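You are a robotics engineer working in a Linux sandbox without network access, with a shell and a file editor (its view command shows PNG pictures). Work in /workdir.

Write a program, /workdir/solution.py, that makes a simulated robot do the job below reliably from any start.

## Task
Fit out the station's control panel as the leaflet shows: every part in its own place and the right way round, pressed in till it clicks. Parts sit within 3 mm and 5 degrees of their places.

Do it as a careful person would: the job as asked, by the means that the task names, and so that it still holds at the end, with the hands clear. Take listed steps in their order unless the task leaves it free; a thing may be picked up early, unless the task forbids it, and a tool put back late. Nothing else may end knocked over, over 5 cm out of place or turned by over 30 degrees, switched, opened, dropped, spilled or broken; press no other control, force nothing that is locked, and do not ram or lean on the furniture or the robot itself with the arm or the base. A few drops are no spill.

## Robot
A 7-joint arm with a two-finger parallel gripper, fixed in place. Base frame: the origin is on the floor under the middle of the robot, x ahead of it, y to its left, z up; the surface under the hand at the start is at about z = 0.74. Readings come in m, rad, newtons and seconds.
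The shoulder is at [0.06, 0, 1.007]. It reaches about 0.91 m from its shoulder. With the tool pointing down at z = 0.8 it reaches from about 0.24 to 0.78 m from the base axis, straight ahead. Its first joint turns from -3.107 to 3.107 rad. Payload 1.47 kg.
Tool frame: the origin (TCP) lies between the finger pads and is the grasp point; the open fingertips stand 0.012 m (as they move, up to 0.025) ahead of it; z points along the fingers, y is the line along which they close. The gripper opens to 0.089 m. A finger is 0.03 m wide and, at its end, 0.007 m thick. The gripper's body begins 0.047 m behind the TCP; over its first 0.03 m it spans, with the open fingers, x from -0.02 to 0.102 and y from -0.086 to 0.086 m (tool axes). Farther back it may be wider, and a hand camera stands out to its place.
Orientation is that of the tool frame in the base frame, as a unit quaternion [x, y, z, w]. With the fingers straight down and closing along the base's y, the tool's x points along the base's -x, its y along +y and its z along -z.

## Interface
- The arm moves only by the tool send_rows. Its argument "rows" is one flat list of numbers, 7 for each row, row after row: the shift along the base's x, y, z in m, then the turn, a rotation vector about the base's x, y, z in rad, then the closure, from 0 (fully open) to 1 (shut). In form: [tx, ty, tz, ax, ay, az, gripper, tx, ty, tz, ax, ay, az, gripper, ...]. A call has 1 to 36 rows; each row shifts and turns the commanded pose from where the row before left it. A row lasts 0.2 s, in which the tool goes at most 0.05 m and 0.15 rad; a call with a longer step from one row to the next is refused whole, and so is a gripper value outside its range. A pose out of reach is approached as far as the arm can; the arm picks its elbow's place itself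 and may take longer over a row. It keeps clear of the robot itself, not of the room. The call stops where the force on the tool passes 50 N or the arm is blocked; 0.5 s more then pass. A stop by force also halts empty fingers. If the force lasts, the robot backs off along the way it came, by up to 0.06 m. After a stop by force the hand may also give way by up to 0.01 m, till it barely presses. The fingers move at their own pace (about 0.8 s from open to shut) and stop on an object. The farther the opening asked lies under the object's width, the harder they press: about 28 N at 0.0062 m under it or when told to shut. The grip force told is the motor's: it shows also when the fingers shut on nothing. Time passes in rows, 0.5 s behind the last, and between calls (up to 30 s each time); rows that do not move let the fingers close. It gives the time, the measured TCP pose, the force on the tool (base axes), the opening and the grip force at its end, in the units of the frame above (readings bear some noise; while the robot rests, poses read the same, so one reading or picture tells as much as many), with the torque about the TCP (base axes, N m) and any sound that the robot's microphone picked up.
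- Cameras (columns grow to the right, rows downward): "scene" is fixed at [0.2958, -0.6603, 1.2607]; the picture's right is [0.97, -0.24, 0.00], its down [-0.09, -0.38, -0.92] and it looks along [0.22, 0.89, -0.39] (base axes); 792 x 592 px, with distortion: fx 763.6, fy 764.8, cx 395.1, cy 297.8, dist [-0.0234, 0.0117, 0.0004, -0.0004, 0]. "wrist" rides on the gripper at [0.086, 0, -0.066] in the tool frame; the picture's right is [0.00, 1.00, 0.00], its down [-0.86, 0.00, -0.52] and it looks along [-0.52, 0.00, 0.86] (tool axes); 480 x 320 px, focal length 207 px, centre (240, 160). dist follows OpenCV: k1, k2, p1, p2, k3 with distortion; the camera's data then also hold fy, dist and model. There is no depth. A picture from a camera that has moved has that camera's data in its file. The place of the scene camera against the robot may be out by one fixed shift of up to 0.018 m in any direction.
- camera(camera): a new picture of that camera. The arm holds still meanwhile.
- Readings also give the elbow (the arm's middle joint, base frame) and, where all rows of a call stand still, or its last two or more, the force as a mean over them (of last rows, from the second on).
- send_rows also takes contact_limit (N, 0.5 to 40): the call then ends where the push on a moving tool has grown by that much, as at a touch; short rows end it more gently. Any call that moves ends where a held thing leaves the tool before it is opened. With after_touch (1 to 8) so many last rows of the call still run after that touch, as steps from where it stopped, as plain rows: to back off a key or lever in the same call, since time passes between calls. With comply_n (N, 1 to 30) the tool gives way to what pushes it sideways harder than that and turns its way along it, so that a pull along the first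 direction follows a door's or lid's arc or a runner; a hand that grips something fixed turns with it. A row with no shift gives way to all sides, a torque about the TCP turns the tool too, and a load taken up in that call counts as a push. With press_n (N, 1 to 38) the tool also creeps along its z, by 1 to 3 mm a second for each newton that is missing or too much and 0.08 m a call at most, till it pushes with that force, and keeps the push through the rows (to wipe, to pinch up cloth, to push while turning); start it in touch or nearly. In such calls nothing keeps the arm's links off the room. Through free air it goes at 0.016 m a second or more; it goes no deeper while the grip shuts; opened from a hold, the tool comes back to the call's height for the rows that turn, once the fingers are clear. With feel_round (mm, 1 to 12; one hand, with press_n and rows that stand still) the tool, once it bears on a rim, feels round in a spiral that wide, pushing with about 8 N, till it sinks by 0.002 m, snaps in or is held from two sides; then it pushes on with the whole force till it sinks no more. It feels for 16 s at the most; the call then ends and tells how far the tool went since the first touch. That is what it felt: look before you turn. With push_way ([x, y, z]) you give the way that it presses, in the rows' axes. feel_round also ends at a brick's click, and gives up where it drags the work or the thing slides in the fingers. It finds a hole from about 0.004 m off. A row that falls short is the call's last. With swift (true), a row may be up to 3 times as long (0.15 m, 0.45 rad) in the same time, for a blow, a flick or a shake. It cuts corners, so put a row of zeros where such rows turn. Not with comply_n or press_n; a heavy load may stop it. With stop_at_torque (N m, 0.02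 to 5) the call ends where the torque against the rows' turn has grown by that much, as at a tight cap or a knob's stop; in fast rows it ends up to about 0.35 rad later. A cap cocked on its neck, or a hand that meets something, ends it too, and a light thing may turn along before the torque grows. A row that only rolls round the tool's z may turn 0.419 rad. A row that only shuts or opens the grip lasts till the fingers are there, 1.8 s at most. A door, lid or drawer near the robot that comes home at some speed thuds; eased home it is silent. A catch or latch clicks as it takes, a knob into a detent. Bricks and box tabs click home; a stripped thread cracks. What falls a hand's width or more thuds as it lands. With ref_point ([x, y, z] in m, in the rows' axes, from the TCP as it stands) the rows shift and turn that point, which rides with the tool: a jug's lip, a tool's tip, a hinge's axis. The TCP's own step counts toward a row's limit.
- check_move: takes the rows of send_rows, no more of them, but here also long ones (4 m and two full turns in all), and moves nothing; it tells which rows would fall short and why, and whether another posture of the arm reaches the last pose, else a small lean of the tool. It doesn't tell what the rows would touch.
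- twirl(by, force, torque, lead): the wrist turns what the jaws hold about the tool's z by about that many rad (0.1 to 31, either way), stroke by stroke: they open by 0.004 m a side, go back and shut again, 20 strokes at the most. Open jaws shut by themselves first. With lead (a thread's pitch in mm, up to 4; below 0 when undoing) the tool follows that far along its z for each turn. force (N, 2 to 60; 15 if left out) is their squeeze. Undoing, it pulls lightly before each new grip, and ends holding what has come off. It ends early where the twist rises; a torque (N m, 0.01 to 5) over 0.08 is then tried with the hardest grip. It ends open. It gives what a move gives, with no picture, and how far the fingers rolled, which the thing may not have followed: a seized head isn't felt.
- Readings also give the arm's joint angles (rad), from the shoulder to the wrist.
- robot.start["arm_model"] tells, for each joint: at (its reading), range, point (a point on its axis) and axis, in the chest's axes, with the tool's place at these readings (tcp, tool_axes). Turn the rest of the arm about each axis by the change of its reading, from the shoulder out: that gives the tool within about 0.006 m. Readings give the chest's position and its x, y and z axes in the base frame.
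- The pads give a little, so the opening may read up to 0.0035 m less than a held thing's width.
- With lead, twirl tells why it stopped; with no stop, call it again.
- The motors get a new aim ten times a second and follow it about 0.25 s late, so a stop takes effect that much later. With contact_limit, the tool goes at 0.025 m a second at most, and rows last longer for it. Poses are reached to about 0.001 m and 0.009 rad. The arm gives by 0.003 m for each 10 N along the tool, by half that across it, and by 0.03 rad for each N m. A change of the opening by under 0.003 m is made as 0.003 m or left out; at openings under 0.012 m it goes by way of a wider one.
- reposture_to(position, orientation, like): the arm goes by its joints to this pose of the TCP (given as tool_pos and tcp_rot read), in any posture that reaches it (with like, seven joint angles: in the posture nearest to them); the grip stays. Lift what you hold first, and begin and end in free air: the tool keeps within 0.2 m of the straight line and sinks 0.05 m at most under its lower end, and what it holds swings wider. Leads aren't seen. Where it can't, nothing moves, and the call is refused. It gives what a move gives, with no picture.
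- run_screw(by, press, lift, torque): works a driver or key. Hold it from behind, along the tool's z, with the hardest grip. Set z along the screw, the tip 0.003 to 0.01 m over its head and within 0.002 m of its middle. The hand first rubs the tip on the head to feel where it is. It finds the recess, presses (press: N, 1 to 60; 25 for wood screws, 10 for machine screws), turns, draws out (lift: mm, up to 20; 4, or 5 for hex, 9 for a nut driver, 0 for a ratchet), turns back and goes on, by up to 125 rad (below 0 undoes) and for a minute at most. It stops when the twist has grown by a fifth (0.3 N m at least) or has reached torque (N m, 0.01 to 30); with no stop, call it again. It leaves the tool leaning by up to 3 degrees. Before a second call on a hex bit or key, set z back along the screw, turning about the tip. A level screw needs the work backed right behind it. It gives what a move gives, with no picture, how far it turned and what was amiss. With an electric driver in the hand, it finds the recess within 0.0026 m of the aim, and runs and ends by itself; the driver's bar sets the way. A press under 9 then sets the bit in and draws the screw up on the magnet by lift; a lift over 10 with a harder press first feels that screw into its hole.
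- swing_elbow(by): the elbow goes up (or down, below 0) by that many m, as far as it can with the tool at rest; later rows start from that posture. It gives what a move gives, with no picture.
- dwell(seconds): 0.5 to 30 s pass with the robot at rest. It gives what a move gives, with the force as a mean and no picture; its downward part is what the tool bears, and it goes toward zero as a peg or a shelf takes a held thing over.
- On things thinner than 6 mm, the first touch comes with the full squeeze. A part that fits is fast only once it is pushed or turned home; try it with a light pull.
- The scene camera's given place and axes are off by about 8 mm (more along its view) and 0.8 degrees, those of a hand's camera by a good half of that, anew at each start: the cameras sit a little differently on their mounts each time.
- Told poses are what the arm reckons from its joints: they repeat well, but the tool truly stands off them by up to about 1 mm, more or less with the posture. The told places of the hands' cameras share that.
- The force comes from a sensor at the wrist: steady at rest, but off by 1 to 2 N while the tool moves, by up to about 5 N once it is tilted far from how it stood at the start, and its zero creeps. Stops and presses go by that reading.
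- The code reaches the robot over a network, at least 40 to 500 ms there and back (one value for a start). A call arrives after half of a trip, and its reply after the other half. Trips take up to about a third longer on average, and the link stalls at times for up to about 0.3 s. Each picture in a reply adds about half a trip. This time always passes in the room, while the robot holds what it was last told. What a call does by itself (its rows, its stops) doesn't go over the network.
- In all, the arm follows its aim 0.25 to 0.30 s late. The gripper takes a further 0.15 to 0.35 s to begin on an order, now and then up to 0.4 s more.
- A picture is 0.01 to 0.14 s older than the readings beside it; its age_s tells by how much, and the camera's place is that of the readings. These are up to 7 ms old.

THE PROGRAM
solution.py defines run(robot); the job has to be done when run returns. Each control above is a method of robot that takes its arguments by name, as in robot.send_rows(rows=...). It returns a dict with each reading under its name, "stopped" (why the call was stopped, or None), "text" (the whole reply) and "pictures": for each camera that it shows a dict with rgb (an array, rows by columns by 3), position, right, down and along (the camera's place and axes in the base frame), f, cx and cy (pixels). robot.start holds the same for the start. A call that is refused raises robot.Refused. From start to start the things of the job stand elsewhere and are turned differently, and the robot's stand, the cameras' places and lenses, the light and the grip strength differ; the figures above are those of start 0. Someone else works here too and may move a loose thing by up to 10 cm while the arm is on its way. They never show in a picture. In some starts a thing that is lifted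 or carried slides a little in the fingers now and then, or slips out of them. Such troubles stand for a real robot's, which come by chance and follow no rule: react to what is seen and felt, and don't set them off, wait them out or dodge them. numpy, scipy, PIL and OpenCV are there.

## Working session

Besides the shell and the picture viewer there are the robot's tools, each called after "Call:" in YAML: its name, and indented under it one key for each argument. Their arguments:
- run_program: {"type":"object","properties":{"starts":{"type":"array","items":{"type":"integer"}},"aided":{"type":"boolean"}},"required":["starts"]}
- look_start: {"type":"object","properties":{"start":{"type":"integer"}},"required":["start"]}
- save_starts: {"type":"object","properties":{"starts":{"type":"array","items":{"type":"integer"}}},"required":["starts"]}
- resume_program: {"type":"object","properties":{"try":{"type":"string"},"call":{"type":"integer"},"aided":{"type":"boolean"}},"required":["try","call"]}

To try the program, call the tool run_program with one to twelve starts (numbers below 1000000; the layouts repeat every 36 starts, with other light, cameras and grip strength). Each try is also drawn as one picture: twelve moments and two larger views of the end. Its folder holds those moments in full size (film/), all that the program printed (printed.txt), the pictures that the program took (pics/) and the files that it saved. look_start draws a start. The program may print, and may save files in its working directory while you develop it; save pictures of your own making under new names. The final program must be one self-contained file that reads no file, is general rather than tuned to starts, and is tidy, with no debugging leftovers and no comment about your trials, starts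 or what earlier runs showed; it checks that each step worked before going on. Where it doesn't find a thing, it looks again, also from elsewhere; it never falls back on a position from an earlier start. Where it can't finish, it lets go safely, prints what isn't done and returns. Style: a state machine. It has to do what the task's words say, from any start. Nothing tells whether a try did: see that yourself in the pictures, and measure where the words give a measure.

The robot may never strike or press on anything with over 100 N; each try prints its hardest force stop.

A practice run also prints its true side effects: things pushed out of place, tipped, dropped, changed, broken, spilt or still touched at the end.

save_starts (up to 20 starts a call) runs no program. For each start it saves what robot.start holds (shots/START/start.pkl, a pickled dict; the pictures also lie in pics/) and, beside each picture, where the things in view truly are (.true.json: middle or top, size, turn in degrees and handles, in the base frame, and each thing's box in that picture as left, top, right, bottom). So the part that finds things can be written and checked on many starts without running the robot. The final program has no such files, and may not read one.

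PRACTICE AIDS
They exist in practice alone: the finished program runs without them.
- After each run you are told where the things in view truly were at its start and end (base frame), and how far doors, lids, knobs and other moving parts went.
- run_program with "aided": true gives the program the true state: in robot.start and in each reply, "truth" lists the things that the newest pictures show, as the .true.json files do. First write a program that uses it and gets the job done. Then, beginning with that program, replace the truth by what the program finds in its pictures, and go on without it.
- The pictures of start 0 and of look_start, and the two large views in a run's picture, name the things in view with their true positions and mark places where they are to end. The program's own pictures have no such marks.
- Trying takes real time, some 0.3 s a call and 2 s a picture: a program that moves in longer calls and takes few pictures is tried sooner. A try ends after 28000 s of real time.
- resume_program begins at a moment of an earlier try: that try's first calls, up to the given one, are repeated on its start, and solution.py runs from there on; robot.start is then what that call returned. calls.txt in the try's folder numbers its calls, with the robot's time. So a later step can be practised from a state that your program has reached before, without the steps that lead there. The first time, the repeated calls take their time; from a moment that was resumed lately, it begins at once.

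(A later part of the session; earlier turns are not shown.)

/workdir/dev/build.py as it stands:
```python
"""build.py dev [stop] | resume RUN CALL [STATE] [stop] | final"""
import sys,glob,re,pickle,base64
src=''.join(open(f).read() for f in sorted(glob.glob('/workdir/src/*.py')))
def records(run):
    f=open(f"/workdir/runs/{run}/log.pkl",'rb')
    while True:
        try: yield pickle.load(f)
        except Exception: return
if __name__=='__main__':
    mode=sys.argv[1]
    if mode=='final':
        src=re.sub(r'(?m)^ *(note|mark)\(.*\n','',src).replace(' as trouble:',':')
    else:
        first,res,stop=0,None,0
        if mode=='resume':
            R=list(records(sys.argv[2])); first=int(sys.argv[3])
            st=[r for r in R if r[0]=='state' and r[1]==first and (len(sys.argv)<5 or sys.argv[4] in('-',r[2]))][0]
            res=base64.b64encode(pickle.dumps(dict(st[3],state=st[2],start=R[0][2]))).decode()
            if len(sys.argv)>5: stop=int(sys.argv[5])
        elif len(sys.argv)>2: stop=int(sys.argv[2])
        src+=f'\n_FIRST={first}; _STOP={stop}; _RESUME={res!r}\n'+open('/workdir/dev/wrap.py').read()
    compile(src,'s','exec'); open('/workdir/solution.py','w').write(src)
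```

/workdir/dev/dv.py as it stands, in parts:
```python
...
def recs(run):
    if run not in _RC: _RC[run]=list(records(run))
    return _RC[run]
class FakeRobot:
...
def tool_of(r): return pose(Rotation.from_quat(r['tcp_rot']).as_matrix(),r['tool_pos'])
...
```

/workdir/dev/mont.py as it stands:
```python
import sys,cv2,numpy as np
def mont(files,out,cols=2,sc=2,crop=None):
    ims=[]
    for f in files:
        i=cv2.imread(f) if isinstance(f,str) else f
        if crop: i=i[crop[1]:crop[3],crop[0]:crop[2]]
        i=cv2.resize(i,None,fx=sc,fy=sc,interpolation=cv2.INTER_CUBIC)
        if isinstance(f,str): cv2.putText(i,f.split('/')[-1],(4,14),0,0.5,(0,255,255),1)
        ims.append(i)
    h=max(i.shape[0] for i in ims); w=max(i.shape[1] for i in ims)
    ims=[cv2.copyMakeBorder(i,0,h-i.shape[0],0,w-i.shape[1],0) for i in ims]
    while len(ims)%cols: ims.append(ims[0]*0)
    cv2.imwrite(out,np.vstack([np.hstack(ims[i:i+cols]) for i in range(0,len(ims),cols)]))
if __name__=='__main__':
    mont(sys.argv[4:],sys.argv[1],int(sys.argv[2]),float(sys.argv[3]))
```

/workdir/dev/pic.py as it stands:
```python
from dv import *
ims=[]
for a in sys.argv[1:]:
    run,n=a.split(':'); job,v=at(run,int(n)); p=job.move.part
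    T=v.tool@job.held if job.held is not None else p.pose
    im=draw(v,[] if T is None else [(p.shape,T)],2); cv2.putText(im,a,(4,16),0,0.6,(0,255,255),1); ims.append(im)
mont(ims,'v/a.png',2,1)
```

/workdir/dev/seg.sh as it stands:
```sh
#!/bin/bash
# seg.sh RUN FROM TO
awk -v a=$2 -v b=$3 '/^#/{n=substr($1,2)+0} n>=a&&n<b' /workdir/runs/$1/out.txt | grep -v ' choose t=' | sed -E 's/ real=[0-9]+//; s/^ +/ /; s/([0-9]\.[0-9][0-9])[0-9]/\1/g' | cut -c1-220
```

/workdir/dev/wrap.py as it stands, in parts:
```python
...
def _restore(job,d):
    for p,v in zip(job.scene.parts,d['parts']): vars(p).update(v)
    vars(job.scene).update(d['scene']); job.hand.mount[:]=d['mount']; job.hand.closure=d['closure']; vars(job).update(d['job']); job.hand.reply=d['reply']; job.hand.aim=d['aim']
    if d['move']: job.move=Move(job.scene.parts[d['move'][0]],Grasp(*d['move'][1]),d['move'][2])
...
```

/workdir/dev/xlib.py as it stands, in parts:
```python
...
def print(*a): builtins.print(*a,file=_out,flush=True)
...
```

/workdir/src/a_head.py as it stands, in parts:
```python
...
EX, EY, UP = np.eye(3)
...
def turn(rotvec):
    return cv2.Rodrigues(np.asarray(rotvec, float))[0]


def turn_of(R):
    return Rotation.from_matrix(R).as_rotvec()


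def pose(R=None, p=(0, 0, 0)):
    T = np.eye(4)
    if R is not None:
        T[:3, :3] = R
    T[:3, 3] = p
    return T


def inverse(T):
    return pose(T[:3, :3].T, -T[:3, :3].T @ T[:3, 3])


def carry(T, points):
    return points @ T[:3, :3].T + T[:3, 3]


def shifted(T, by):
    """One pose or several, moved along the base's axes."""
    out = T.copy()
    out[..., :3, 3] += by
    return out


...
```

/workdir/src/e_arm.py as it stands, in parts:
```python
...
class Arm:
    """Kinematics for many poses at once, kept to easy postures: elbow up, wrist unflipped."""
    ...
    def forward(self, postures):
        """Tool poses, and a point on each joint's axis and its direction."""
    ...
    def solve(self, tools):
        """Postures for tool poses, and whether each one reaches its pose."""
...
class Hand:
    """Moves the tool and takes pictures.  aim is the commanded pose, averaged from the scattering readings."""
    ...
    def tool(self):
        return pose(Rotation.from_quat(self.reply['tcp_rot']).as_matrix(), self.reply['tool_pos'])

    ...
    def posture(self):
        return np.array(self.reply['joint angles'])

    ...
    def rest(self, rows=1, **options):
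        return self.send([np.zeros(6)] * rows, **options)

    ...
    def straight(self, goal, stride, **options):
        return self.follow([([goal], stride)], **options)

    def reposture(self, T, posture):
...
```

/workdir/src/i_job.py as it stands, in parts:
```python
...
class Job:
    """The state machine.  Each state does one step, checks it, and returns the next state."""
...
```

View /workdir/v/a.png

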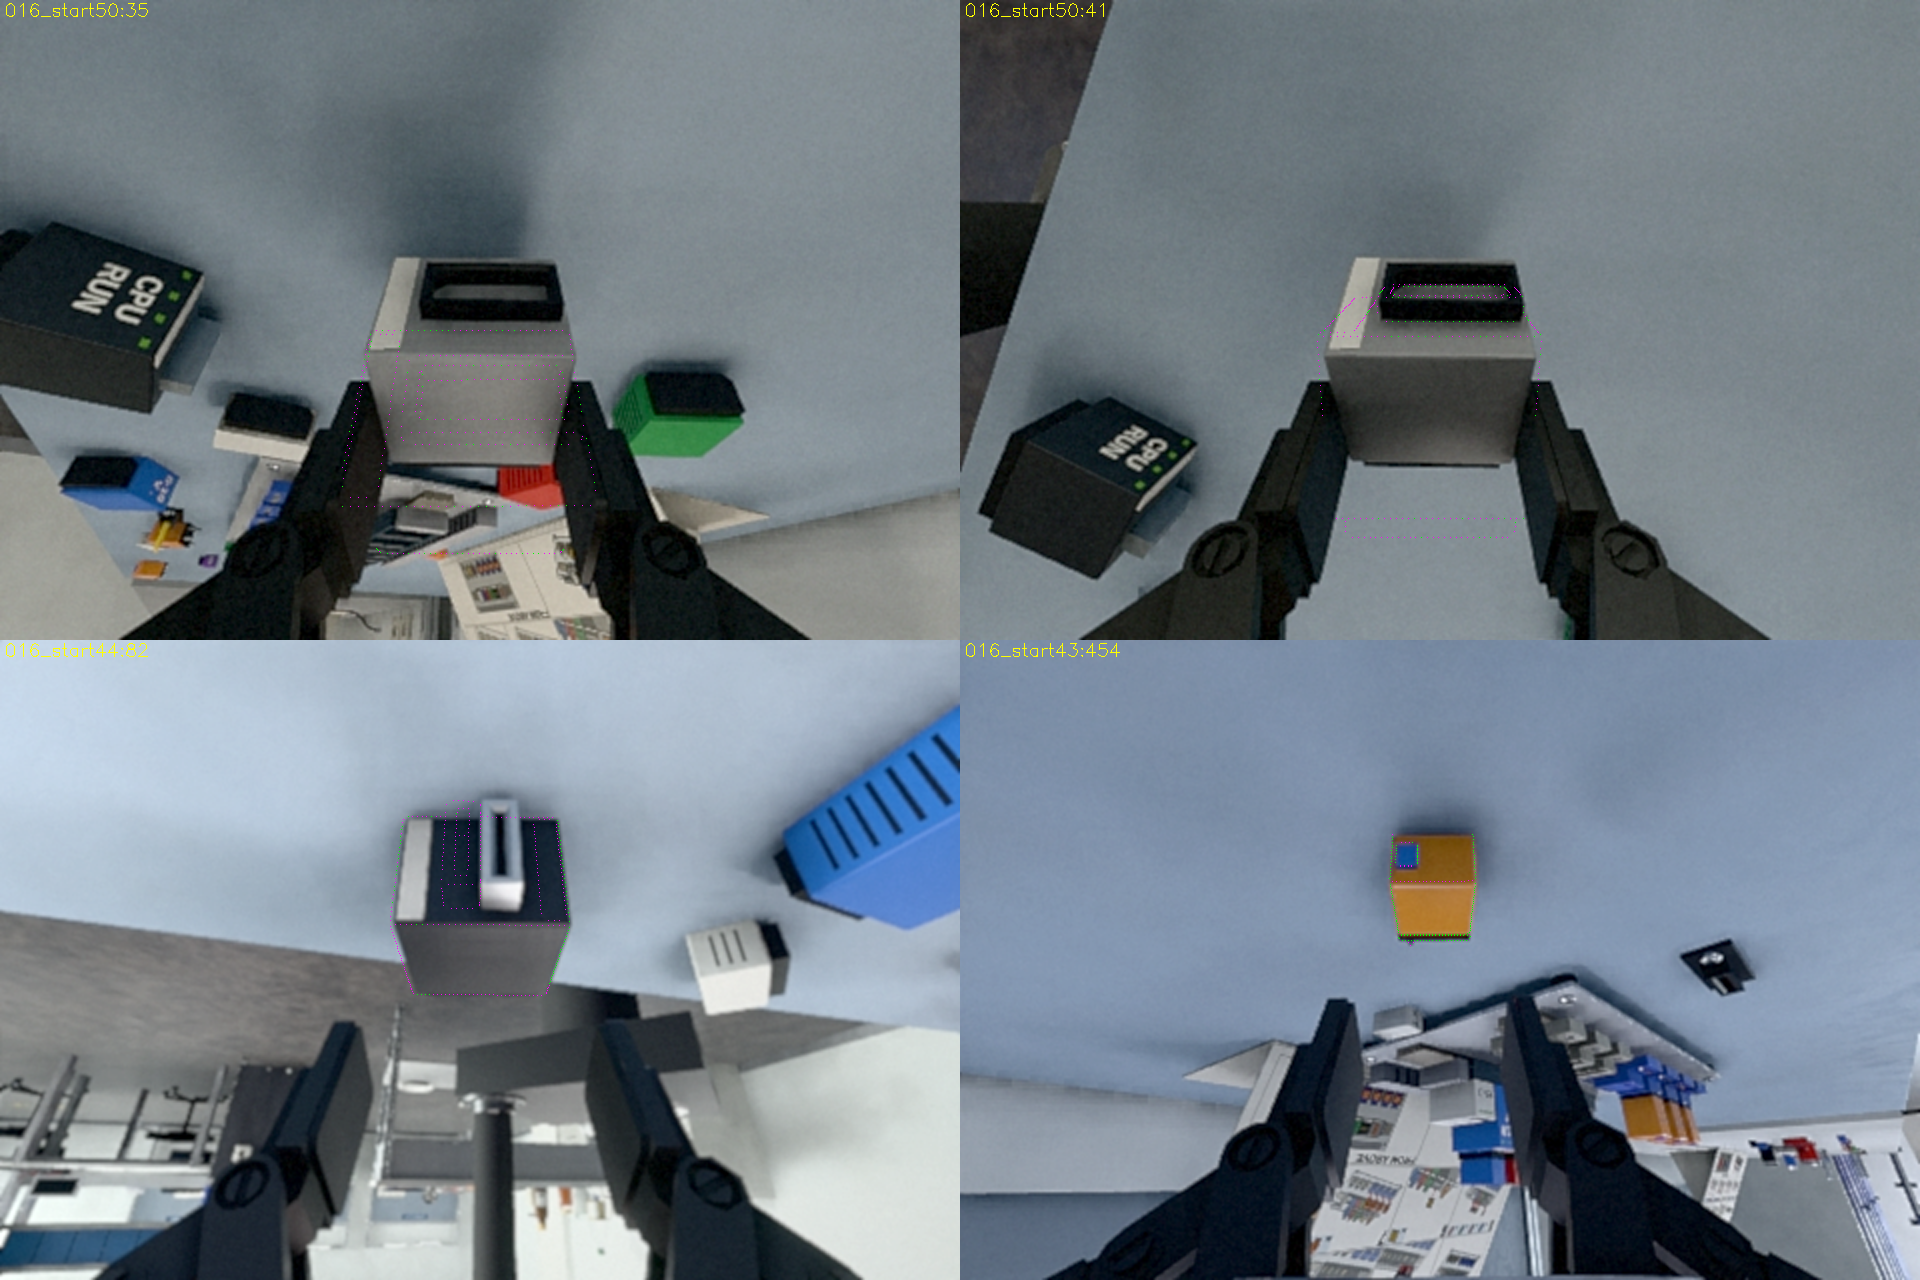

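```bash
cd /workdir && cat > dev/t20.py <<'E'
from dv import *
from dv import _restore
Q=[]
for d in sorted(glob.glob('/workdir/runs/016*/log.pkl')):
    name=d.split('/')[-2]; R=list(records(name)); st=[r for r in R if r[0]=='state' and r[2]=='choose'][0]
    job=Job(FakeRobot(R[0][2])); _restore(job,st[3]); s=job.scene
    B=carry(inverse(s.panel),np.c_[s.bench,np.full(len(s.bench),.74)])[:,:2]
    print(name,'x',B[:,0].min().round(2),B[:,0].max().round(2),'y',B[:,1].min().round(2),B[:,1].max().round(2),'shoulder',carry(inverse(s.panel),s.shoulder)[:2].round(2),'leaflet',None if s.leaflet is None else (inverse(s.panel)@s.leaflet)[:2,3].round(2))
    Q+=[r[4]['joint angles'] for r in R if r[0]=='call' and 'joint angles' in r[4]]
Q=np.array(Q); print(np.percentile(Q,[0,1,10,50,90,99,100],axis=0).round(2))
top=Q[np.argsort(-Q[:,0])]; print(np.unique(top[:120].round(1)[:,:4],axis=0)[::2])
E
python dev/t20.py; sed -n 1,60p dev/t10.py
```

```text
016_start40 x -0.68 0.7 y -0.25 0.29 shoulder [ 0.04 -0.57] leaflet [-0.05  0.21]
016_start41 x -0.69 0.7 y -0.25 0.3 shoulder [ 0.09 -0.57] leaflet [-0.02  0.17]
016_start43 x -0.7 0.7 y -0.25 0.29 shoulder [-0.01 -0.57] leaflet [-0.    0.14]
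016_start44 x -0.7 0.7 y -0.31 0.3 shoulder [ 0.04 -0.62] leaflet [-0.05  0.21]
016_start46 x -0.7 0.68 y -0.25 0.32 shoulder [-0.15 -0.45] leaflet [0.  0.2]
016_start47 x -0.7 0.7 y -0.25 0.37 shoulder [-0.11 -0.52] leaflet [-0.12  0.17]
016_start49 x -0.7 0.7 y -0.25 0.31 shoulder [-0.06 -0.52] leaflet [-0.03  0.22]
016_start50 x -0.7 0.7 y -0.25 0.3 shoulder [-0.06 -0.57] leaflet [-0.01  0.21]
[[-1.67 -0.87 -1.87  0.4  -2.51 -0.2  -2.53]
 [-1.12 -0.23 -1.56  0.57 -1.43  0.48 -2.19]
 [-0.28  0.24 -0.63  0.75 -0.71  0.72 -1.75]
 [ 0.58  0.76  0.04  1.53 -0.02  1.03  1.04]
 [ 1.35  1.35  0.73  2.18  0.61  1.6   1.91]
 [ 1.84  1.59  1.59  2.59  1.45  1.9   2.3 ]
 [ 1.94  1.81  2.27  2.94  1.83  2.51  2.55]]
[[ 1.7  0.4 -1.3  2.1]
 [ 1.7  1.1 -0.2  1.1]
 [ 1.7  1.2 -1.5  1.9]
 [ 1.7  1.3 -1.8  2. ]
 [ 1.7  1.4 -0.5  0.7]
 [ 1.8  0.6 -1.4  2. ]
 [ 1.8  0.6 -1.   2.1]
 [ 1.8  0.8 -1.6  2. ]
 [ 1.8  0.9 -0.2  1. ]
 [ 1.8  1.  -0.2  1.1]
 [ 1.8  1.1  0.   0.8]
 [ 1.8  1.2 -0.7  1. ]
 [ 1.8  1.2 -0.3  0.9]
 [ 1.8  1.2 -0.2  0.9]
 [ 1.8  1.2  0.   0.8]
 [ 1.8  1.3 -1.6  2. ]
 [ 1.8  1.3 -0.7  0.9]
 [ 1.8  1.3 -0.5  0.8]
 [ 1.8  1.3 -0.3  0.8]
 [ 1.8  1.3 -0.2  0.8]
 [ 1.8  1.4 -0.   0.6]
 [ 1.9  0.5 -1.1  2. ]
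 [ 1.9  0.8 -1.4  2. ]
 [ 1.9  1.  -1.5  2. ]
 [ 1.9  1.1 -0.1  0.6]
 [ 1.9  1.1  0.   0.7]
 [ 1.9  1.2 -0.1  0.4]
 [ 1.9  1.3 -0.4  0.8]
 [ 1.9  1.4 -1.7  1.9]
 [ 1.9  1.5 -1.8  1.9]
 [ 1.9  1.6 -1.9  1.9]]
from dv import *
import dv
dv.note=lambda *a:None
cal=pickle.load(open('dev/cal.pkl','rb'))
for s in map(int,sys.argv[1:]):
    P,mount=cal[s]
    d=pickle.load(open(f'shots/{s}/start.pkl','rb')); arm=Arm(d)
    fn=f'dev/scene{s}.pkl'
    if not os.path.exists(fn):
        L=pickle.load(open(f'runs/009_start{s}/log.pkl','rb')); V=[mkview(r,mount) for t,r in L]
        sc=Scene(arm.shoulder); sc.panel=P
        for v in V: sc.prepare(v)
        sc.leaflet=find_leaflet([V[i] for i in (0,2,4,6)],P)
        for v in V: sc.prepare(v)
        sc.map_bench(V[:8])
        for v in V: sc.prepare(v)
        sc.locate(V,(EX,)); pickle.dump(sc,open(fn,'wb'))
    sc=pickle.load(open(fn,'rb')); pl=Planner(arm,sc); print('start',s,[p.name for p in sc.lost])
    tt=n=0
    for p in sc.parts:
        if p.pose is None: p.pose=sc.seat_of(p); p.fitted=True; continue
        for k in range(5):
            t=time.time(); m=pl.next_move(p)
            if m is None: print(p.name,'STUCK'); break
            T=m.part.pose@m.grasp.tool; lean=np.degrees(np.arcsin(T[2,0])); tt+=time.time()-t
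            txt=('' if m.part is p else '['+m.part.name+']')+f'{lean:.0f}/{m.grasp.hold:.1f}'
            if m.place is None:
                print(f'P{m.grasp.tool[0,0]:.0f}',end='; '); break
            q=arm.solve([m.place@m.grasp.tool])[0][0]
            print(('T' if upper_side(m.place)[2]>0 else 'F')+txt+f'({q[6]:.1f})',end=' '); m.part.pose=m.place; n+=1
        p.pose=sc.seat_of(p); p.fitted=True
    print('moves',n,'time',round(tt))
```

```bash
cd /workdir && cat src/a_head.py src/b_shapes.py src/c_vision.py src/e_arm.py > solution.py && cat >> solution.py <<'E'

def run(robot):
    hand, arm = Hand(robot), Arm(robot.start)
    def rows(Q):
        T=[hand.tool]+list(arm.forward(np.array(Q))[0])
        return [float(v) for a,b in zip(T,T[1:]) for v in (*(b[:3,3]-a[:3,3]),*turn_of(b[:3,:3]@a[:3,:3].T),0)]
    for q in ([1.3,0.9,0,0.7,0,1.2,0],[1.3,0.5,0,1.4,0,1.0,0],[1.3,0.8,0,0.7,-0.6,1.9,1.5],[1.3,0.1,0,1.9,0,1.0,0],[-1.0,0.8,0,0.8,0,1.2,0]):
        q=np.array(q,float); ok=hand.reposture(arm.forward(q[None])[0][0],q)
        Q=[q+np.eye(7)[0]*0.05*k*np.sign(q[0]) for k in range(1,25)]
        r=robot.check_move(rows=rows(Q)); print(q,ok,hand.posture.round(2),list(r.keys()) if q[1]==0.9 else '',r['text'][:330])
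    q=np.array([0.3,1.0,1.3,1.5,-1.2,1.3,0]); ok=hand.reposture(shifted(arm.forward(q[None])[0][0],UP*0),q); print(ok,hand.posture,hand.tool[:3,3],hand.reply['elbow'],hand.reply['clock'])
    for by in 0.05,0.3,0.3:
        hand.reply=robot.swing_elbow(by=by); print(hand.posture,hand.tool[:3,3],hand.reply['elbow'],hand.reply['clock'],hand.reply['stopped'])
    for k in range(2):
        hand.rest(10); print(hand.posture)
    hand.aim=hand.tool; hand.straight(shifted(hand.aim,EX*0.1),0.01); print(hand.posture)
E
```

```text
(no output)
```

Call:
run_program:
  starts: [40]

```text
start 40: the program ran to its end; ended at 38 s after 23 calls; force stops 0; side effects: none; picture: runs/017_start40/film.png
truly, at the start (base frame, m): power module middle [0.21, 0.382, 0.761], turned -137.0 degrees; processor module middle [0.082, 0.643, 0.761], turned 45.0 degrees; input module middle [0.513, 0.552, 0.754], turned 53.0 degrees; output module middle [0.138, 0.495, 0.754], turned -153.0 degrees; analogue module middle [0.299, 0.284, 0.754], turned -130.0 degrees; end module middle [0.232, 0.635, 0.752], turned -36.0 degrees; orange terminal block middle [0.587, 0.262, 0.748], turned -40.0 degrees; green terminal block middle [0.77, 0.251, 0.748], turned -42.0 degrees; red terminal block middle [0.435, 0.164, 0.748], turned -157.0 degrees; blue terminal block middle [0.647, 0.121, 0.748], turned 127.0 degrees; memory card middle [0.385, 0.244, 0.76], turned -45.0 degrees; plug-in relay middle [0.551, 0.141, 0.751], turned 42.0 degrees; plug-in relay middle [0.731, 0.282, 0.751], turned -155.0 degrees; plug-in relay middle [0.471, 0.223, 0.751], turned -155.0 degrees; plug-in relay middle [0.647, 0.196, 0.751], turned 46.0 degrees; purple fuse carrier middle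 [0.348, 0.327, 0.747], turned 36.0 degrees
truly, at the end (base frame, m): power module middle [0.21, 0.382, 0.761], turned -137.0 degrees; processor module middle [0.082, 0.643, 0.761], turned 45.0 degrees; input module middle [0.513, 0.552, 0.754], turned 53.0 degrees; output module middle [0.138, 0.495, 0.754], turned -153.0 degrees; analogue module middle [0.299, 0.284, 0.754], turned -130.0 degrees; end module middle [0.232, 0.635, 0.752], turned -36.0 degrees; orange terminal block middle [0.587, 0.262, 0.748], turned -40.0 degrees; green terminal block middle [0.77, 0.251, 0.748], turned -42.0 degrees; red terminal block middle [0.435, 0.164, 0.748], turned -157.0 degrees; blue terminal block middle [0.647, 0.121, 0.748], turned 127.0 degrees; memory card middle [0.385, 0.244, 0.76], turned -45.0 degrees; plug-in relay middle [0.551, 0.141, 0.751], turned 42.0 degrees; plug-in relay middle [0.731, 0.282, 0.751], turned -155.0 degrees; plug-in relay middle [0.471, 0.223, 0.751], turned -155.0 degrees; plug-in relay middle [0.647, 0.196, 0.751], turned 46.0 degrees; purple fuse carrier middle [0.348, 0.327, 0.747], turned 36.0 degrees
[1.3 0.9 0.  0.7 0.  1.2 0. ] True [ 1.31  0.9  -0.03  0.71  0.02  1.19 -0.01] ['stopped', 'text', 'would fall short', 'pictures'] would fall short: row 21, 22, 23, 24 (row 21: the arm would meet the robot's body; short by 0.009 m and 0.017 rad; another posture of the arm reaches the last pose)
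[1.3 0.5 0.  1.4 0.  1.  0. ] True [ 1.31  0.5  -0.02  1.4   0.01  1.   -0.  ]  every row is in reach
[ 1.3  0.8  0.   0.7 -0.6  1.9  1.5] True [ 1.31  0.8  -0.04  0.69 -0.57  1.9   1.49]  would fall short: row 21, 22, 23, 24 (row 21: the arm would meet the robot's body; short by 0.02 m and 0.035 rad; another posture of the arm reaches the last pose)
[1.3 0.1 0.  1.9 0.  1.  0. ] True [ 1.24  0.1   0.06  1.9  -0.01  1.    0.01]  every row is in reach
[-1.   0.8  0.   0.8  0.   1.2  0. ] True [-0.98  0.81 -0.04  0.78  0.04  1.21 -0.02]  every row is in reach
True [ 0.318  0.953  1.241  1.503 -1.143  1.257 -0.014] [0.3607 0.5742 0.8986] [0.281, 0.1251, 1.163] 26.2
[ 0.517  0.693  0.822  1.538 -0.768  1.026 -0.157] [0.361  0.5737 0.8988] [0.228, 0.1401, 1.209] 27.5 None
[ 0.712  0.593  0.532  1.557 -0.55   0.935 -0.267] [0.361  0.5737 0.8986] [0.1952, 0.1519, 1.2248] 28.6 None
[ 0.84   0.557  0.363  1.567 -0.431  0.899 -0.332] [0.361  0.5737 0.8988] [0.177, 0.1588, 1.2301] 29.7 None
[ 0.84   0.557  0.363  1.567 -0.433  0.899 -0.332]
[ 0.84   0.557  0.365  1.567 -0.433  0.899 -0.332]
[ 0.77   0.738  0.337  1.276 -0.415  0.983 -0.51 ]
```

```bash
cd /workdir && cat > dev/t21.py <<'E'
from dv import *
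for run,n in ('016_start40',127),('016_start41',124),('016_start41',127):
    R=recs(run); C=[r for r in R if r[0]=='call']; i=[k for k,r in enumerate(C) if r[1]==n][0]; arm=Arm(R[0][2])
    T=tool_of(C[i-1][4]); rows=np.array(C[i][3]['rows']).reshape(-1,7); P=[T]
    for s in rows: P.append(pose(turn(s[3:6])@P[-1][:3,:3],P[-1][:3,3]+s[:3]))
    q,ok=arm.solve(P); print(run,n,C[i-1][4]['joint angles'],C[i][4]['wrist_force'],C[i][4]['elbow'],C[i][4]['tool_pos'])
    for k in range(0,len(q),3): print(k,q[k].round(2),P[k][:3,3].round(2),ok[k])
E
python dev/t21.py
```

```text
016_start40 127 [0.977, 0.59, 0.312, 1.695, 0.227, 1.248, 0.733] [-0.6, 0.6, -0.9] [-0.019, 0.2719, 1.098] [0.065, 0.6057, 0.9003]
0 [1.24 0.57 0.   1.69 0.39 1.29 0.62] [0.15 0.5  0.82] True
3 [1.23 0.48 0.   1.62 0.38 1.44 0.68] [0.15 0.5  0.9 ] True
6 [1.3  0.53 0.   1.5  0.24 1.52 0.85] [0.14 0.5  0.9 ] True
9 [ 1.46  0.69  0.    1.29 -0.06  1.63  1.19] [0.13 0.52 0.88] True
12 [ 1.62  0.84  0.    1.09 -0.33  1.73  1.51] [0.12 0.55 0.87] True
15 [ 1.76  0.98  0.    0.9  -0.59  1.82  1.82] [0.09 0.59 0.89] True
18 [ 1.89  1.11  0.    0.73 -0.83  1.9   2.09] [0.06 0.61 0.91] True
21 [ 1.9   1.2   0.    0.73 -0.84  1.85  2.2 ] [0.05 0.62 0.86] True
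24 [ 1.9   1.22  0.    0.73 -0.84  1.83  2.22] [0.05 0.61 0.84] True
016_start41 124 [1.499, 1.056, 0.209, 0.834, -0.141, 1.785, 0.096] [-1.0, -0.3, -0.8] [-0.018, 0.2769, 1.083] [0.0176, 0.5958, 0.8863]
0 [1.59 1.05 0.   0.84 0.01 1.78 0.03] [0.04 0.57 0.82] True
3 [1.59 1.1  0.   0.53 0.01 2.03 0.03] [0.04 0.57 0.9 ] True
6 [ 1.63  1.12  0.    0.48 -0.06  2.06  0.19] [0.04 0.57 0.9 ] True
9 [ 1.71  1.13  0.    0.51 -0.22  2.02  0.54] [0.04 0.58 0.89] True
12 [ 1.8   1.14  0.    0.54 -0.39  1.98  0.9 ] [0.03 0.59 0.89] True
15 [ 1.88  1.15  0.    0.57 -0.56  1.94  1.27] [0.01 0.6  0.89] True
18 [ 1.96  1.16  0.    0.61 -0.73  1.9   1.63] [-0.01  0.62  0.9 ] True
21 [ 2.05  1.17  0.    0.64 -0.89  1.85  1.99] [-0.04  0.63  0.91] True
24 [ 2.05  1.25  0.    0.66 -0.9   1.79  2.11] [-0.04  0.63  0.85] True
27 [ 2.05  1.27  0.    0.66 -0.9   1.77  2.13] [-0.04  0.63  0.84] True
016_start41 127 [1.864, 1.19, -0.099, 0.412, -0.417, 2.04, 1.037] [-0.6, -0.5, -1.3] [-0.0231, 0.2761, 1.08] [0.0351, 0.6162, 0.8959]
0 [ 1.84  1.17  0.    0.44 -0.5   2.04  1.06] [0.02 0.59 0.91] True
3 [ 1.86  1.12  0.    0.64 -0.65  1.86  1.34] [0.04 0.62 0.9 ] True
6 [ 1.89  1.06  0.    0.92 -0.88  1.59  1.75] [0.04 0.66 0.87] True
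9 [ 1.91  0.99  0.    1.18 -1.09  1.34  2.14] [0.03 0.68 0.84] True
```

```bash
cd /workdir && bash dev/seg.sh 016_start41 628 682 | grep -v "ways\|travel" | cut -c1-130; grep -h "locate white" runs/016*/out.txt | awk '{print $(NF-1),$NF}' | tr '\n' ';'; grep -h " grip " runs/016*/out.txt | grep -v SLID | sed -E 's/.*\[([0-9. ]+)\] *$/\1/' | awk '{m=0;for(i=1;i<=NF;i++)if($i>m)m=$i;print m}' | sort -n | head -30 | tr '\n' ' '; grep -h " refit " runs/016*/out.txt | awk '$NF<0.6' | cut -c10-100
```

```text
#628 inspect t=1384
 move white fuse carrier [1 0 0] [1 0 0] 2.16
 refit white fuse carrier [0.00 0.01] [1 0 0] 2.26 0.88
#630 take t=1388
 down [-0.07 -0.11 -0.14] 0.00321
 width 0.029 0.02 22.00
#633 set_down t=1395
 grip 0.61 [0.21 0.19 0.05] 0.90 [0.96 0.7 0.48] 
 placed [-0.07 0.42 -0.14] True [-0.3 -0.1 0.8]
#639 inspect t=1410
 move white fuse carrier [1 0 0] [0 0 1] 1.31
 refit white fuse carrier [0 0.00] [1 0 0] 0.76 0.70
#641 search t=1415
 locate white fuse carrier [0.53 0.27 0.74] [1 0 0] 2.71 0.97
#647 inspect t=1426
 move white fuse carrier [1 0 0] [0 0 1] 1.31
 refit white fuse carrier [0.03 3.13] [1 0 0] 1.26 0.67
#649 inspect t=1430
 move white fuse carrier [1 0 0] [1 0 0] 2.16
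 refit white fuse carrier [0.03 3.14] [1 0 0] 2.52 0.86
#651 inspect t=1436
 move white fuse carrier [1 0 0] [1 0 0] 2.16
 refit white fuse carrier [0.00 0.00] [1 0 0] 2.53 0.85
#653 take t=1439
 down [0.08 -0.21 -0.31] 0.00714
 width 0.029 0.02 22.50
#656 set_down t=1447
 grip 0.55 [0.12 0.15 -0.39] 2.05 [0.96 0.96 0.51] 
 placed [0.1 0.34 -0.17] True [-0.3 0 1.1]
#662 inspect t=1458
 move white fuse carrier [1 0 0] [0 0 1] 1.31
 refit white fuse carrier [0.00 0.01] [1 0 0] 0.50 0.67
#664 search t=1464
 locate white fuse carrier [0.55 0.27 0.74] [1 0 0] 2.68 0.98
#670 inspect t=1474
 move white fuse carrier [1 0 0] [0 0 1] 1.31
 refit white fuse carrier [0 0.00] [1 0 0] 0.69 0.72
#672 search t=1479
 locate white fuse carrier [0.55 0.27 0.74] [1 0 0] 2.67 0.97
#678 inspect t=1490
 move white fuse carrier [1 0 0] [0 0 1] 1.31
 refit white fuse carrier [0.00 0.00] [1 0 0] 0.56 0.73
#680 take t=1495
 down [-0.30 0.07 0.25] 0.00318
 width 0.03 0.03 20.10
2.34 0.74;2.22 0.82;2.71 0.97;2.68 0.98;2.67 0.97;2.32 0.76;2.64 0.92;2.69 0.91;2.67 0.91;2.65 0.91;2.70 0.92;2.72 0.92;2.56 0.90;2.69 0.92;2.69 0.92;2.63 0.91;2.67 0.91;2.69 0.92;2.63 0.91;2.69 0.92;2.23 0.88;1.64 0.15;1.65 0.64;1.48 0.83;2.11 0.75;2.48 0.92;2.15 0.82;2.51 0.96;2.23 0.85;0.48 0.54 0.54 0.54 0.56 0.56 0.57 0.57 0.57 0.58 0.59 0.59 0.59 0.59 0.59 0.59 0.6 0.6 0.6 0.6 0.6 0.61 0.62 0.62 0.62 0.62 0.63 0.63 0.63 0.63  memory card [0.001 0.051] [0 0 1] 2.94 0.50
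 memory card [0.001 0.029] [0 0 1] 2.92 0.55
 memory card [0.001 0.038] [0 0 1] 2.82 0.55
 white fuse carrier [0.006 2.999] [1 0 0] -1.32 0.28
 processor module [0.077 2.926] [1 0 0] 2.30 0.07909
 processor module [0.051 3.019] [1 0 0] 2.58 0.16
 processor module [0.067 3.131] [1 0 0] 2.13 0.16
 processor module [0.084 3.092] [1 0 0] 1.44 0.26
 processor module [0.073 3.051] [1 0 0] 1.59 0.06328
 processor module [0.072 2.823] [1 0 0] 1.79 0.08185
 processor module [0.068 3.141] [-1 -0 -0] 0.97 0.21
 processor module [0.078 2.948] [1 0 0] 1.49 0.10
 processor module [0.09 3.052] [1 0 0] -0.60 0.07501
 processor module [0.087 3.131] [1 0 0] -0.72 0.14
 processor module [0.081 3.134] [1 0 0] 2.27 0.13
 processor module [0.09 3.141] [1 0 0] 1.53 0.20
 processor module [0.048 1.561] [1 0 0] 1.00 0.18
 processor module [0.071 1.818] [1 0 0] 1.59 0.12
 processor module [0.036 3.141] [-1 -0 -0] 1.57 0.22
 processor module [0.074 2.943] [1 0 0] 1.81 0.14
 processor module [0.073 2.976] [1 0 0] 2.34 0.08689
 processor module [0.056 1.409] [1 0 0] 1.65 0.14
 processor module [0.081 3.136] [1 0 0] 0.99 0.23
 processor module [0.075 2.926] [1 0 0] 1.84 0.15
 processor module [0.075 2.917] [1 0 0] 1.74 0.16
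 processor module [0.08 3.05] [1 0 0] 2.32 0.13
 processor module [0.061 1.469] [1 0 0] 2.00 0.31
 processor module [0.087 3.031] [1 0 0] -0.68 0.11
 processor module [0.069 2.957] [1 0 0] 2.34 0.07976
 memory card [0.001 0.008] [0 0 1] 2.85 0.54
 relay 2 [0.047 3.141] [-0 -0 -1] -0.65 0.31
 memory card [0 0.039] [0 0 1] 2.82 0.53
 processor module [0.036 3.141] [-1 -0 -0] -0.79 0.21
 memory card [0.001 0.012] [0 0 1] 2.76 0.56
 memory card [0 0.038] [0 0 1] 2.85 0.56
```

```bash
cd /workdir && rm -f v/a.png && python dev/pic.py 016_start41:641 016_start41:649 && sed -n 1,201p src/b_shapes.py
```

```text
# ---------------------------------------------------------------- shapes

COLOURS = {
    'bench': (122, 140, 155), 'floor': (32, 31, 36), 'black': (14, 17, 22), 'coal': (32, 35, 39),
    'grey': (128, 131, 132), 'white': (200, 203, 196), 'green': (25, 135, 58), 'red': (180, 28, 22),
    'blue': (20, 88, 175), 'orange': (205, 120, 20), 'amber': (205, 108, 18), 'purple': (95, 45, 142),
    'yellow': (200, 172, 10), 'steel': (170, 174, 177), 'plate': (170, 173, 175), 'duct': (160, 162, 164),
    'rail': (150, 145, 130), 'rack': (44, 54, 62), 'gold': (205, 168, 62), 'socket': (30, 68, 155),
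    'beige': (135, 135, 122), 'paper': (190, 190, 178),
}
COLOUR_NAMES = list(COLOURS)
PALETTE = np.array(list(COLOURS.values()), np.float32)
FILM = 0.06
LEAFLET_LEAN = np.radians(30)
BAYS = ((-83, 42), (-39, 42), (-2, 28), (28, 28), (58, 28), (86, 24))
RELAY_X, FUSE_X = (-122, -80, -38, 4), (56, 90, 124)
RELAY_PINS = ((-7.6, -9.8), (7.6, -9.8), (-5, 9.8), (5, 9.8))
RACK_Y, RAIL_Y, CROWN_Y = 38, -60, 5
BAY_FLOOR, RELAY_TOP, FUSE_FLOOR, CARD_FLOOR = 25.5, 37.5, 28.5, 4


def box(x, y, z, colour, bevel=0.0):
    """One box from three ranges; a single number is a width about zero."""
    ranges = [sorted(r) if np.ndim(r) else (-r / 2, r / 2) for r in (x, y, z)]
    return [(*np.transpose(ranges), colour, bevel)]


def about(middle, width):
    return middle - width / 2, middle + width / 2


def walls(x, y, outer, inner, z, colour):
    """The four walls of a pocket centred on x, y."""
    out = []
    for s in (-1, 1):
        out += box((x + s * inner[0] / 2, x + s * outer[0] / 2), about(y, outer[1]), z, colour)
        out += box(about(x, inner[0]), (y + s * inner[1] / 2, y + s * outer[1] / 2), z, colour)
    return out


def grown(boxes, by):
    return [(lo - by, hi + by, *rest) for lo, hi, *rest in boxes]


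def moved_boxes(boxes, by):
    return [(lo + by, hi + by, *rest) for lo, hi, *rest in boxes]


class Shape:
    """A rigid thing made of coloured boxes, with points spread along its edges."""

    def __init__(self, boxes, spacing=1.5):
        self.boxes = boxes
        self.lo = np.array([b[0] for b in boxes]) * MM
        self.hi = np.array([b[1] for b in boxes]) * MM
        self.colour = np.array([COLOUR_NAMES.index(b[2]) for b in boxes])
        self.bounds = np.array([self.lo.min(0), self.hi.max(0)])
        self.middle = self.bounds.mean(0)
        self.size = self.bounds[1] - self.bounds[0]
        self.bulky = np.flatnonzero((self.hi - self.lo).min(1) > 0.9 * MM)
        self.corners = np.where(np.indices((2, 2, 2)).reshape(3, 8).T, self.hi[:, None], self.lo[:, None])
        points, axes, owners, sides = [], [], [], []
        for i, (lo, hi) in enumerate(zip(self.lo, self.hi)):
            size, inset = hi - lo, boxes[i][3] * MM
            for axis, s1, s2 in itertools.product(range(3), (-1, 1), (-1, 1)):
                side = np.roll([0, s1, s2], axis)
                if size[axis] < 1.5 * MM or np.any((size < 0.2 * MM) & (side < 0)):
                    continue
                n = max(1, int(size[axis] / (spacing * MM)) - 1)
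                along = (np.arange(n) - (n - 1) / 2) * spacing * MM
                points.append((lo + hi) / 2 + side * (size / 2 - inset) + np.outer(along, np.eye(3)[axis]))
                axes += [axis] * n
                owners += [i] * n
                sides += [side] * n
        self.edge_point = np.vstack(points)
        self.edge_axis, self.edge_owner, self.edge_side = np.array(axes), np.array(owners), np.array(sides)

    def keep_edges_near(self, point, radius):
        near = np.linalg.norm(self.edge_point - point, axis=1) < radius
        self.edge_point, self.edge_axis = self.edge_point[near], self.edge_axis[near]
        self.edge_owner, self.edge_side = self.edge_owner[near], self.edge_side[near]
        return self

    def cast(self, origin, rays):
        """For each ray: where along it the shape is first met (inf for never), which box, which axis."""
        step = (1 / np.where(np.abs(rays) < 1e-9, 1e-9, rays)).astype(np.float32)
        lo, hi = (self.lo - origin).astype(np.float32), (self.hi - origin).astype(np.float32)
        enter, leave = 0, np.inf
        for k in range(3):
            a, b = np.outer(step[:, k], lo[:, k]), np.outer(step[:, k], hi[:, k])
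            enter, leave = np.maximum(enter, np.minimum(a, b)), np.minimum(leave, np.maximum(a, b))
        enter[enter >= leave] = np.inf
        first = enter.argmin(1)
        axis = np.minimum(lo[first] * step, hi[first] * step).argmax(1)
        return enter[np.arange(len(rays)), first], first, axis

    def seen_from(self, eye, n):
        """Surface points spread evenly over the outline, their colours, and the outline's area."""
        ahead = unit(self.middle - eye)
        side = unit(np.cross(ahead, (0.38, 0.53, 0.76)))
        frame = np.array([side, np.cross(ahead, side)])
        spans = 1.1 * np.abs(frame) @ self.size
        grid = (np.indices((n, n)).reshape(2, -1).T + 0.5) / n - 0.5
        rays = self.middle - eye + (grid * spans) @ frame
        reach, which, _ = self.cast(eye, rays)
        hit = np.isfinite(reach)
        return eye + rays[hit] * reach[hit, None], self.colour[which[hit]], spans.prod() * hit.mean()


def module_shape(width, top, colour, crown):
    out = box(width, 50, (8, top), colour, 0.25) + box(width - 6, 44, (0, 8), 'black')
    out += box(width - 3.4, (-24, -17), (top, top + FILM), 'black' if colour == 'white' else 'white')
    for z in np.arange(16, top - 7, 5):
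        out += box(width - 8, (25, 25 + FILM), about(z, 1.6), 'black')
    if crown == 'socket':
        out += walls(0, CROWN_Y, (17.8, 35.8), (12.6, 30.6), (top, top + 6), 'black')
    elif crown == 'slot':
        out += walls(0, CROWN_Y, (31, 10), (25, 3.6), (top, top + 10.5), 'steel')
    return Shape(out)


def terminal_shape(colour):
    out = box(16, 34, (6, 24), colour, 0.2) + box(12, 30, (0, 6), colour)
    for y in np.arange(-12.5, 13, 5):
        out += box(about(4, 3.8), about(y, 3.4), (24, 24 + FILM), 'black')
        out += box(about(-3.5, 3.3), about(y, 3.3), (24, 24.3), 'steel')
    return Shape(out, 1.2)


def relay_shape():
    out = box(22, 28, (11, 43.3), 'orange', 0.4) + box(22, 28, (7, 11), 'black', 0.2)
    out += box(10, (-12, -5), (43.3, 44), 'blue')
    for x, y in RELAY_PINS:
        out += box(about(x, 2), about(y, 2), (0, 7), 'steel')
    return Shape(out, 1.2)


def fuse_shape(colour):
    return Shape(box(15, 30, (7, 25), colour, 0.25) + box(11, 26, (0, 7), 'black'), 1.2)


def card_shape():
    return Shape(box(24, 3, (0, 32), 'yellow'), 1.2)


def holder_shape(with_card):
    out = box(54, 20, (0, CARD_FLOOR), 'black') + walls(0, 0, (31, 10), (25, 3.6), (CARD_FLOOR, 12), 'black')
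    return Shape(out + (box(24, 3, (CARD_FLOOR, CARD_FLOOR + 32), 'yellow') if with_card else []))


def leaflet_shape(thickness, height):
    """The sheet, with z up its slope and y into its back."""
    return Shape(box(420, (0, thickness), (0, height), 'paper'), 5)


def panel_shape():
    out = box(310, (-104.3, 105.7), (9, 12), 'plate') + box((-134, 130), (84, 104), (12, 30), 'duct')
    out += box(290, about(RACK_Y, 35), (12, 19.5), 'rail') + box(290, about(RAIL_Y, 35), (12, 19.5), 'rail')
    left, right, top = -105, 99, BAY_FLOOR + 8
    out += box((-107, 101), about(RACK_Y, 56), (19.5, BAY_FLOOR), 'rack')
    for s in (-1, 1):
        out += box((left, right), (RACK_Y + s * 22.3, RACK_Y + s * 26), (BAY_FLOOR, top), 'rack')
    ends = [left] + [x + s * (w - 5.4) / 2 for x, w in BAYS for s in (-1, 1)] + [right]
    for a, b in zip(ends[::2], ends[1::2]):
        out += box((a, b), about(RACK_Y, 44.6), (BAY_FLOOR, top), 'rack')
    for x, _ in BAYS:
        out += box(about(x, 6.3), about(RACK_Y, 28.5), (BAY_FLOOR, BAY_FLOOR + FILM), 'gold')
    for x in (-112.8, 106.8):
        out += box(about(x, 10.2), about(RACK_Y, 44), (19.5, 35.5), 'duct')
    for x in RELAY_X:
        out += box(about(x, 28.5), about(RAIL_Y, 61.5), (19.5, 27.5), 'socket')
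        out += box(about(x, 28.5), about(RAIL_Y, 29), (27.5, RELAY_TOP), 'socket')
        for u, v in RELAY_PINS:
            out += box(about(x + u, 3.7), about(RAIL_Y + v, 3.7), (RELAY_TOP, RELAY_TOP + FILM), 'black')
    for x in FUSE_X:
        out += box(about(x, 19), about(RAIL_Y, 58), (19.5, FUSE_FLOOR), 'beige')
        out += walls(x, RAIL_Y, (17.8, 32.8), (11.6, 26.6), (FUSE_FLOOR, FUSE_FLOOR + 7), 'beige')
    return Shape(out, 2.0)


def fingertip_reach(opening):
    """How far the fingertips stand ahead of the TCP at this opening."""
    return np.sqrt(0.055 ** 2 - (opening / 2 - 0.009) ** 2) - 0.030


def finger_boxes(opening):
    w, tip = opening / MM / 2, fingertip_reach(opening) / MM
    out = []
    for s in (-1, 1):
        for x, y, z in ((31, (0, 7.5), (38, 0)), (18, (7, 13), (42, 8)), (30, (0, 20), (56, 38)),
                        (30, (0, 34), (72, 52)), (30, (0, 51), (92, 66))):
            out += box(x, (s * (w + y[0]), s * (w + y[1])), (tip - z[0], tip - z[1]), 'black')
    return out


def body_boxes():
    """The gripper's housing, the camera on its stalk, and the flange."""
    return (box(48, 104, (-60, -47), 'white') + box(62, 104, (-85, -60), 'white')
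            + box(76, 104, (-195, -85), 'white') + box((-57, -32), 34, (-124, -84), 'black')
            + box((74, 113), 26, (-104, -68), 'black') + box((36, 90), 14, (-132, -88), 'black'))
```

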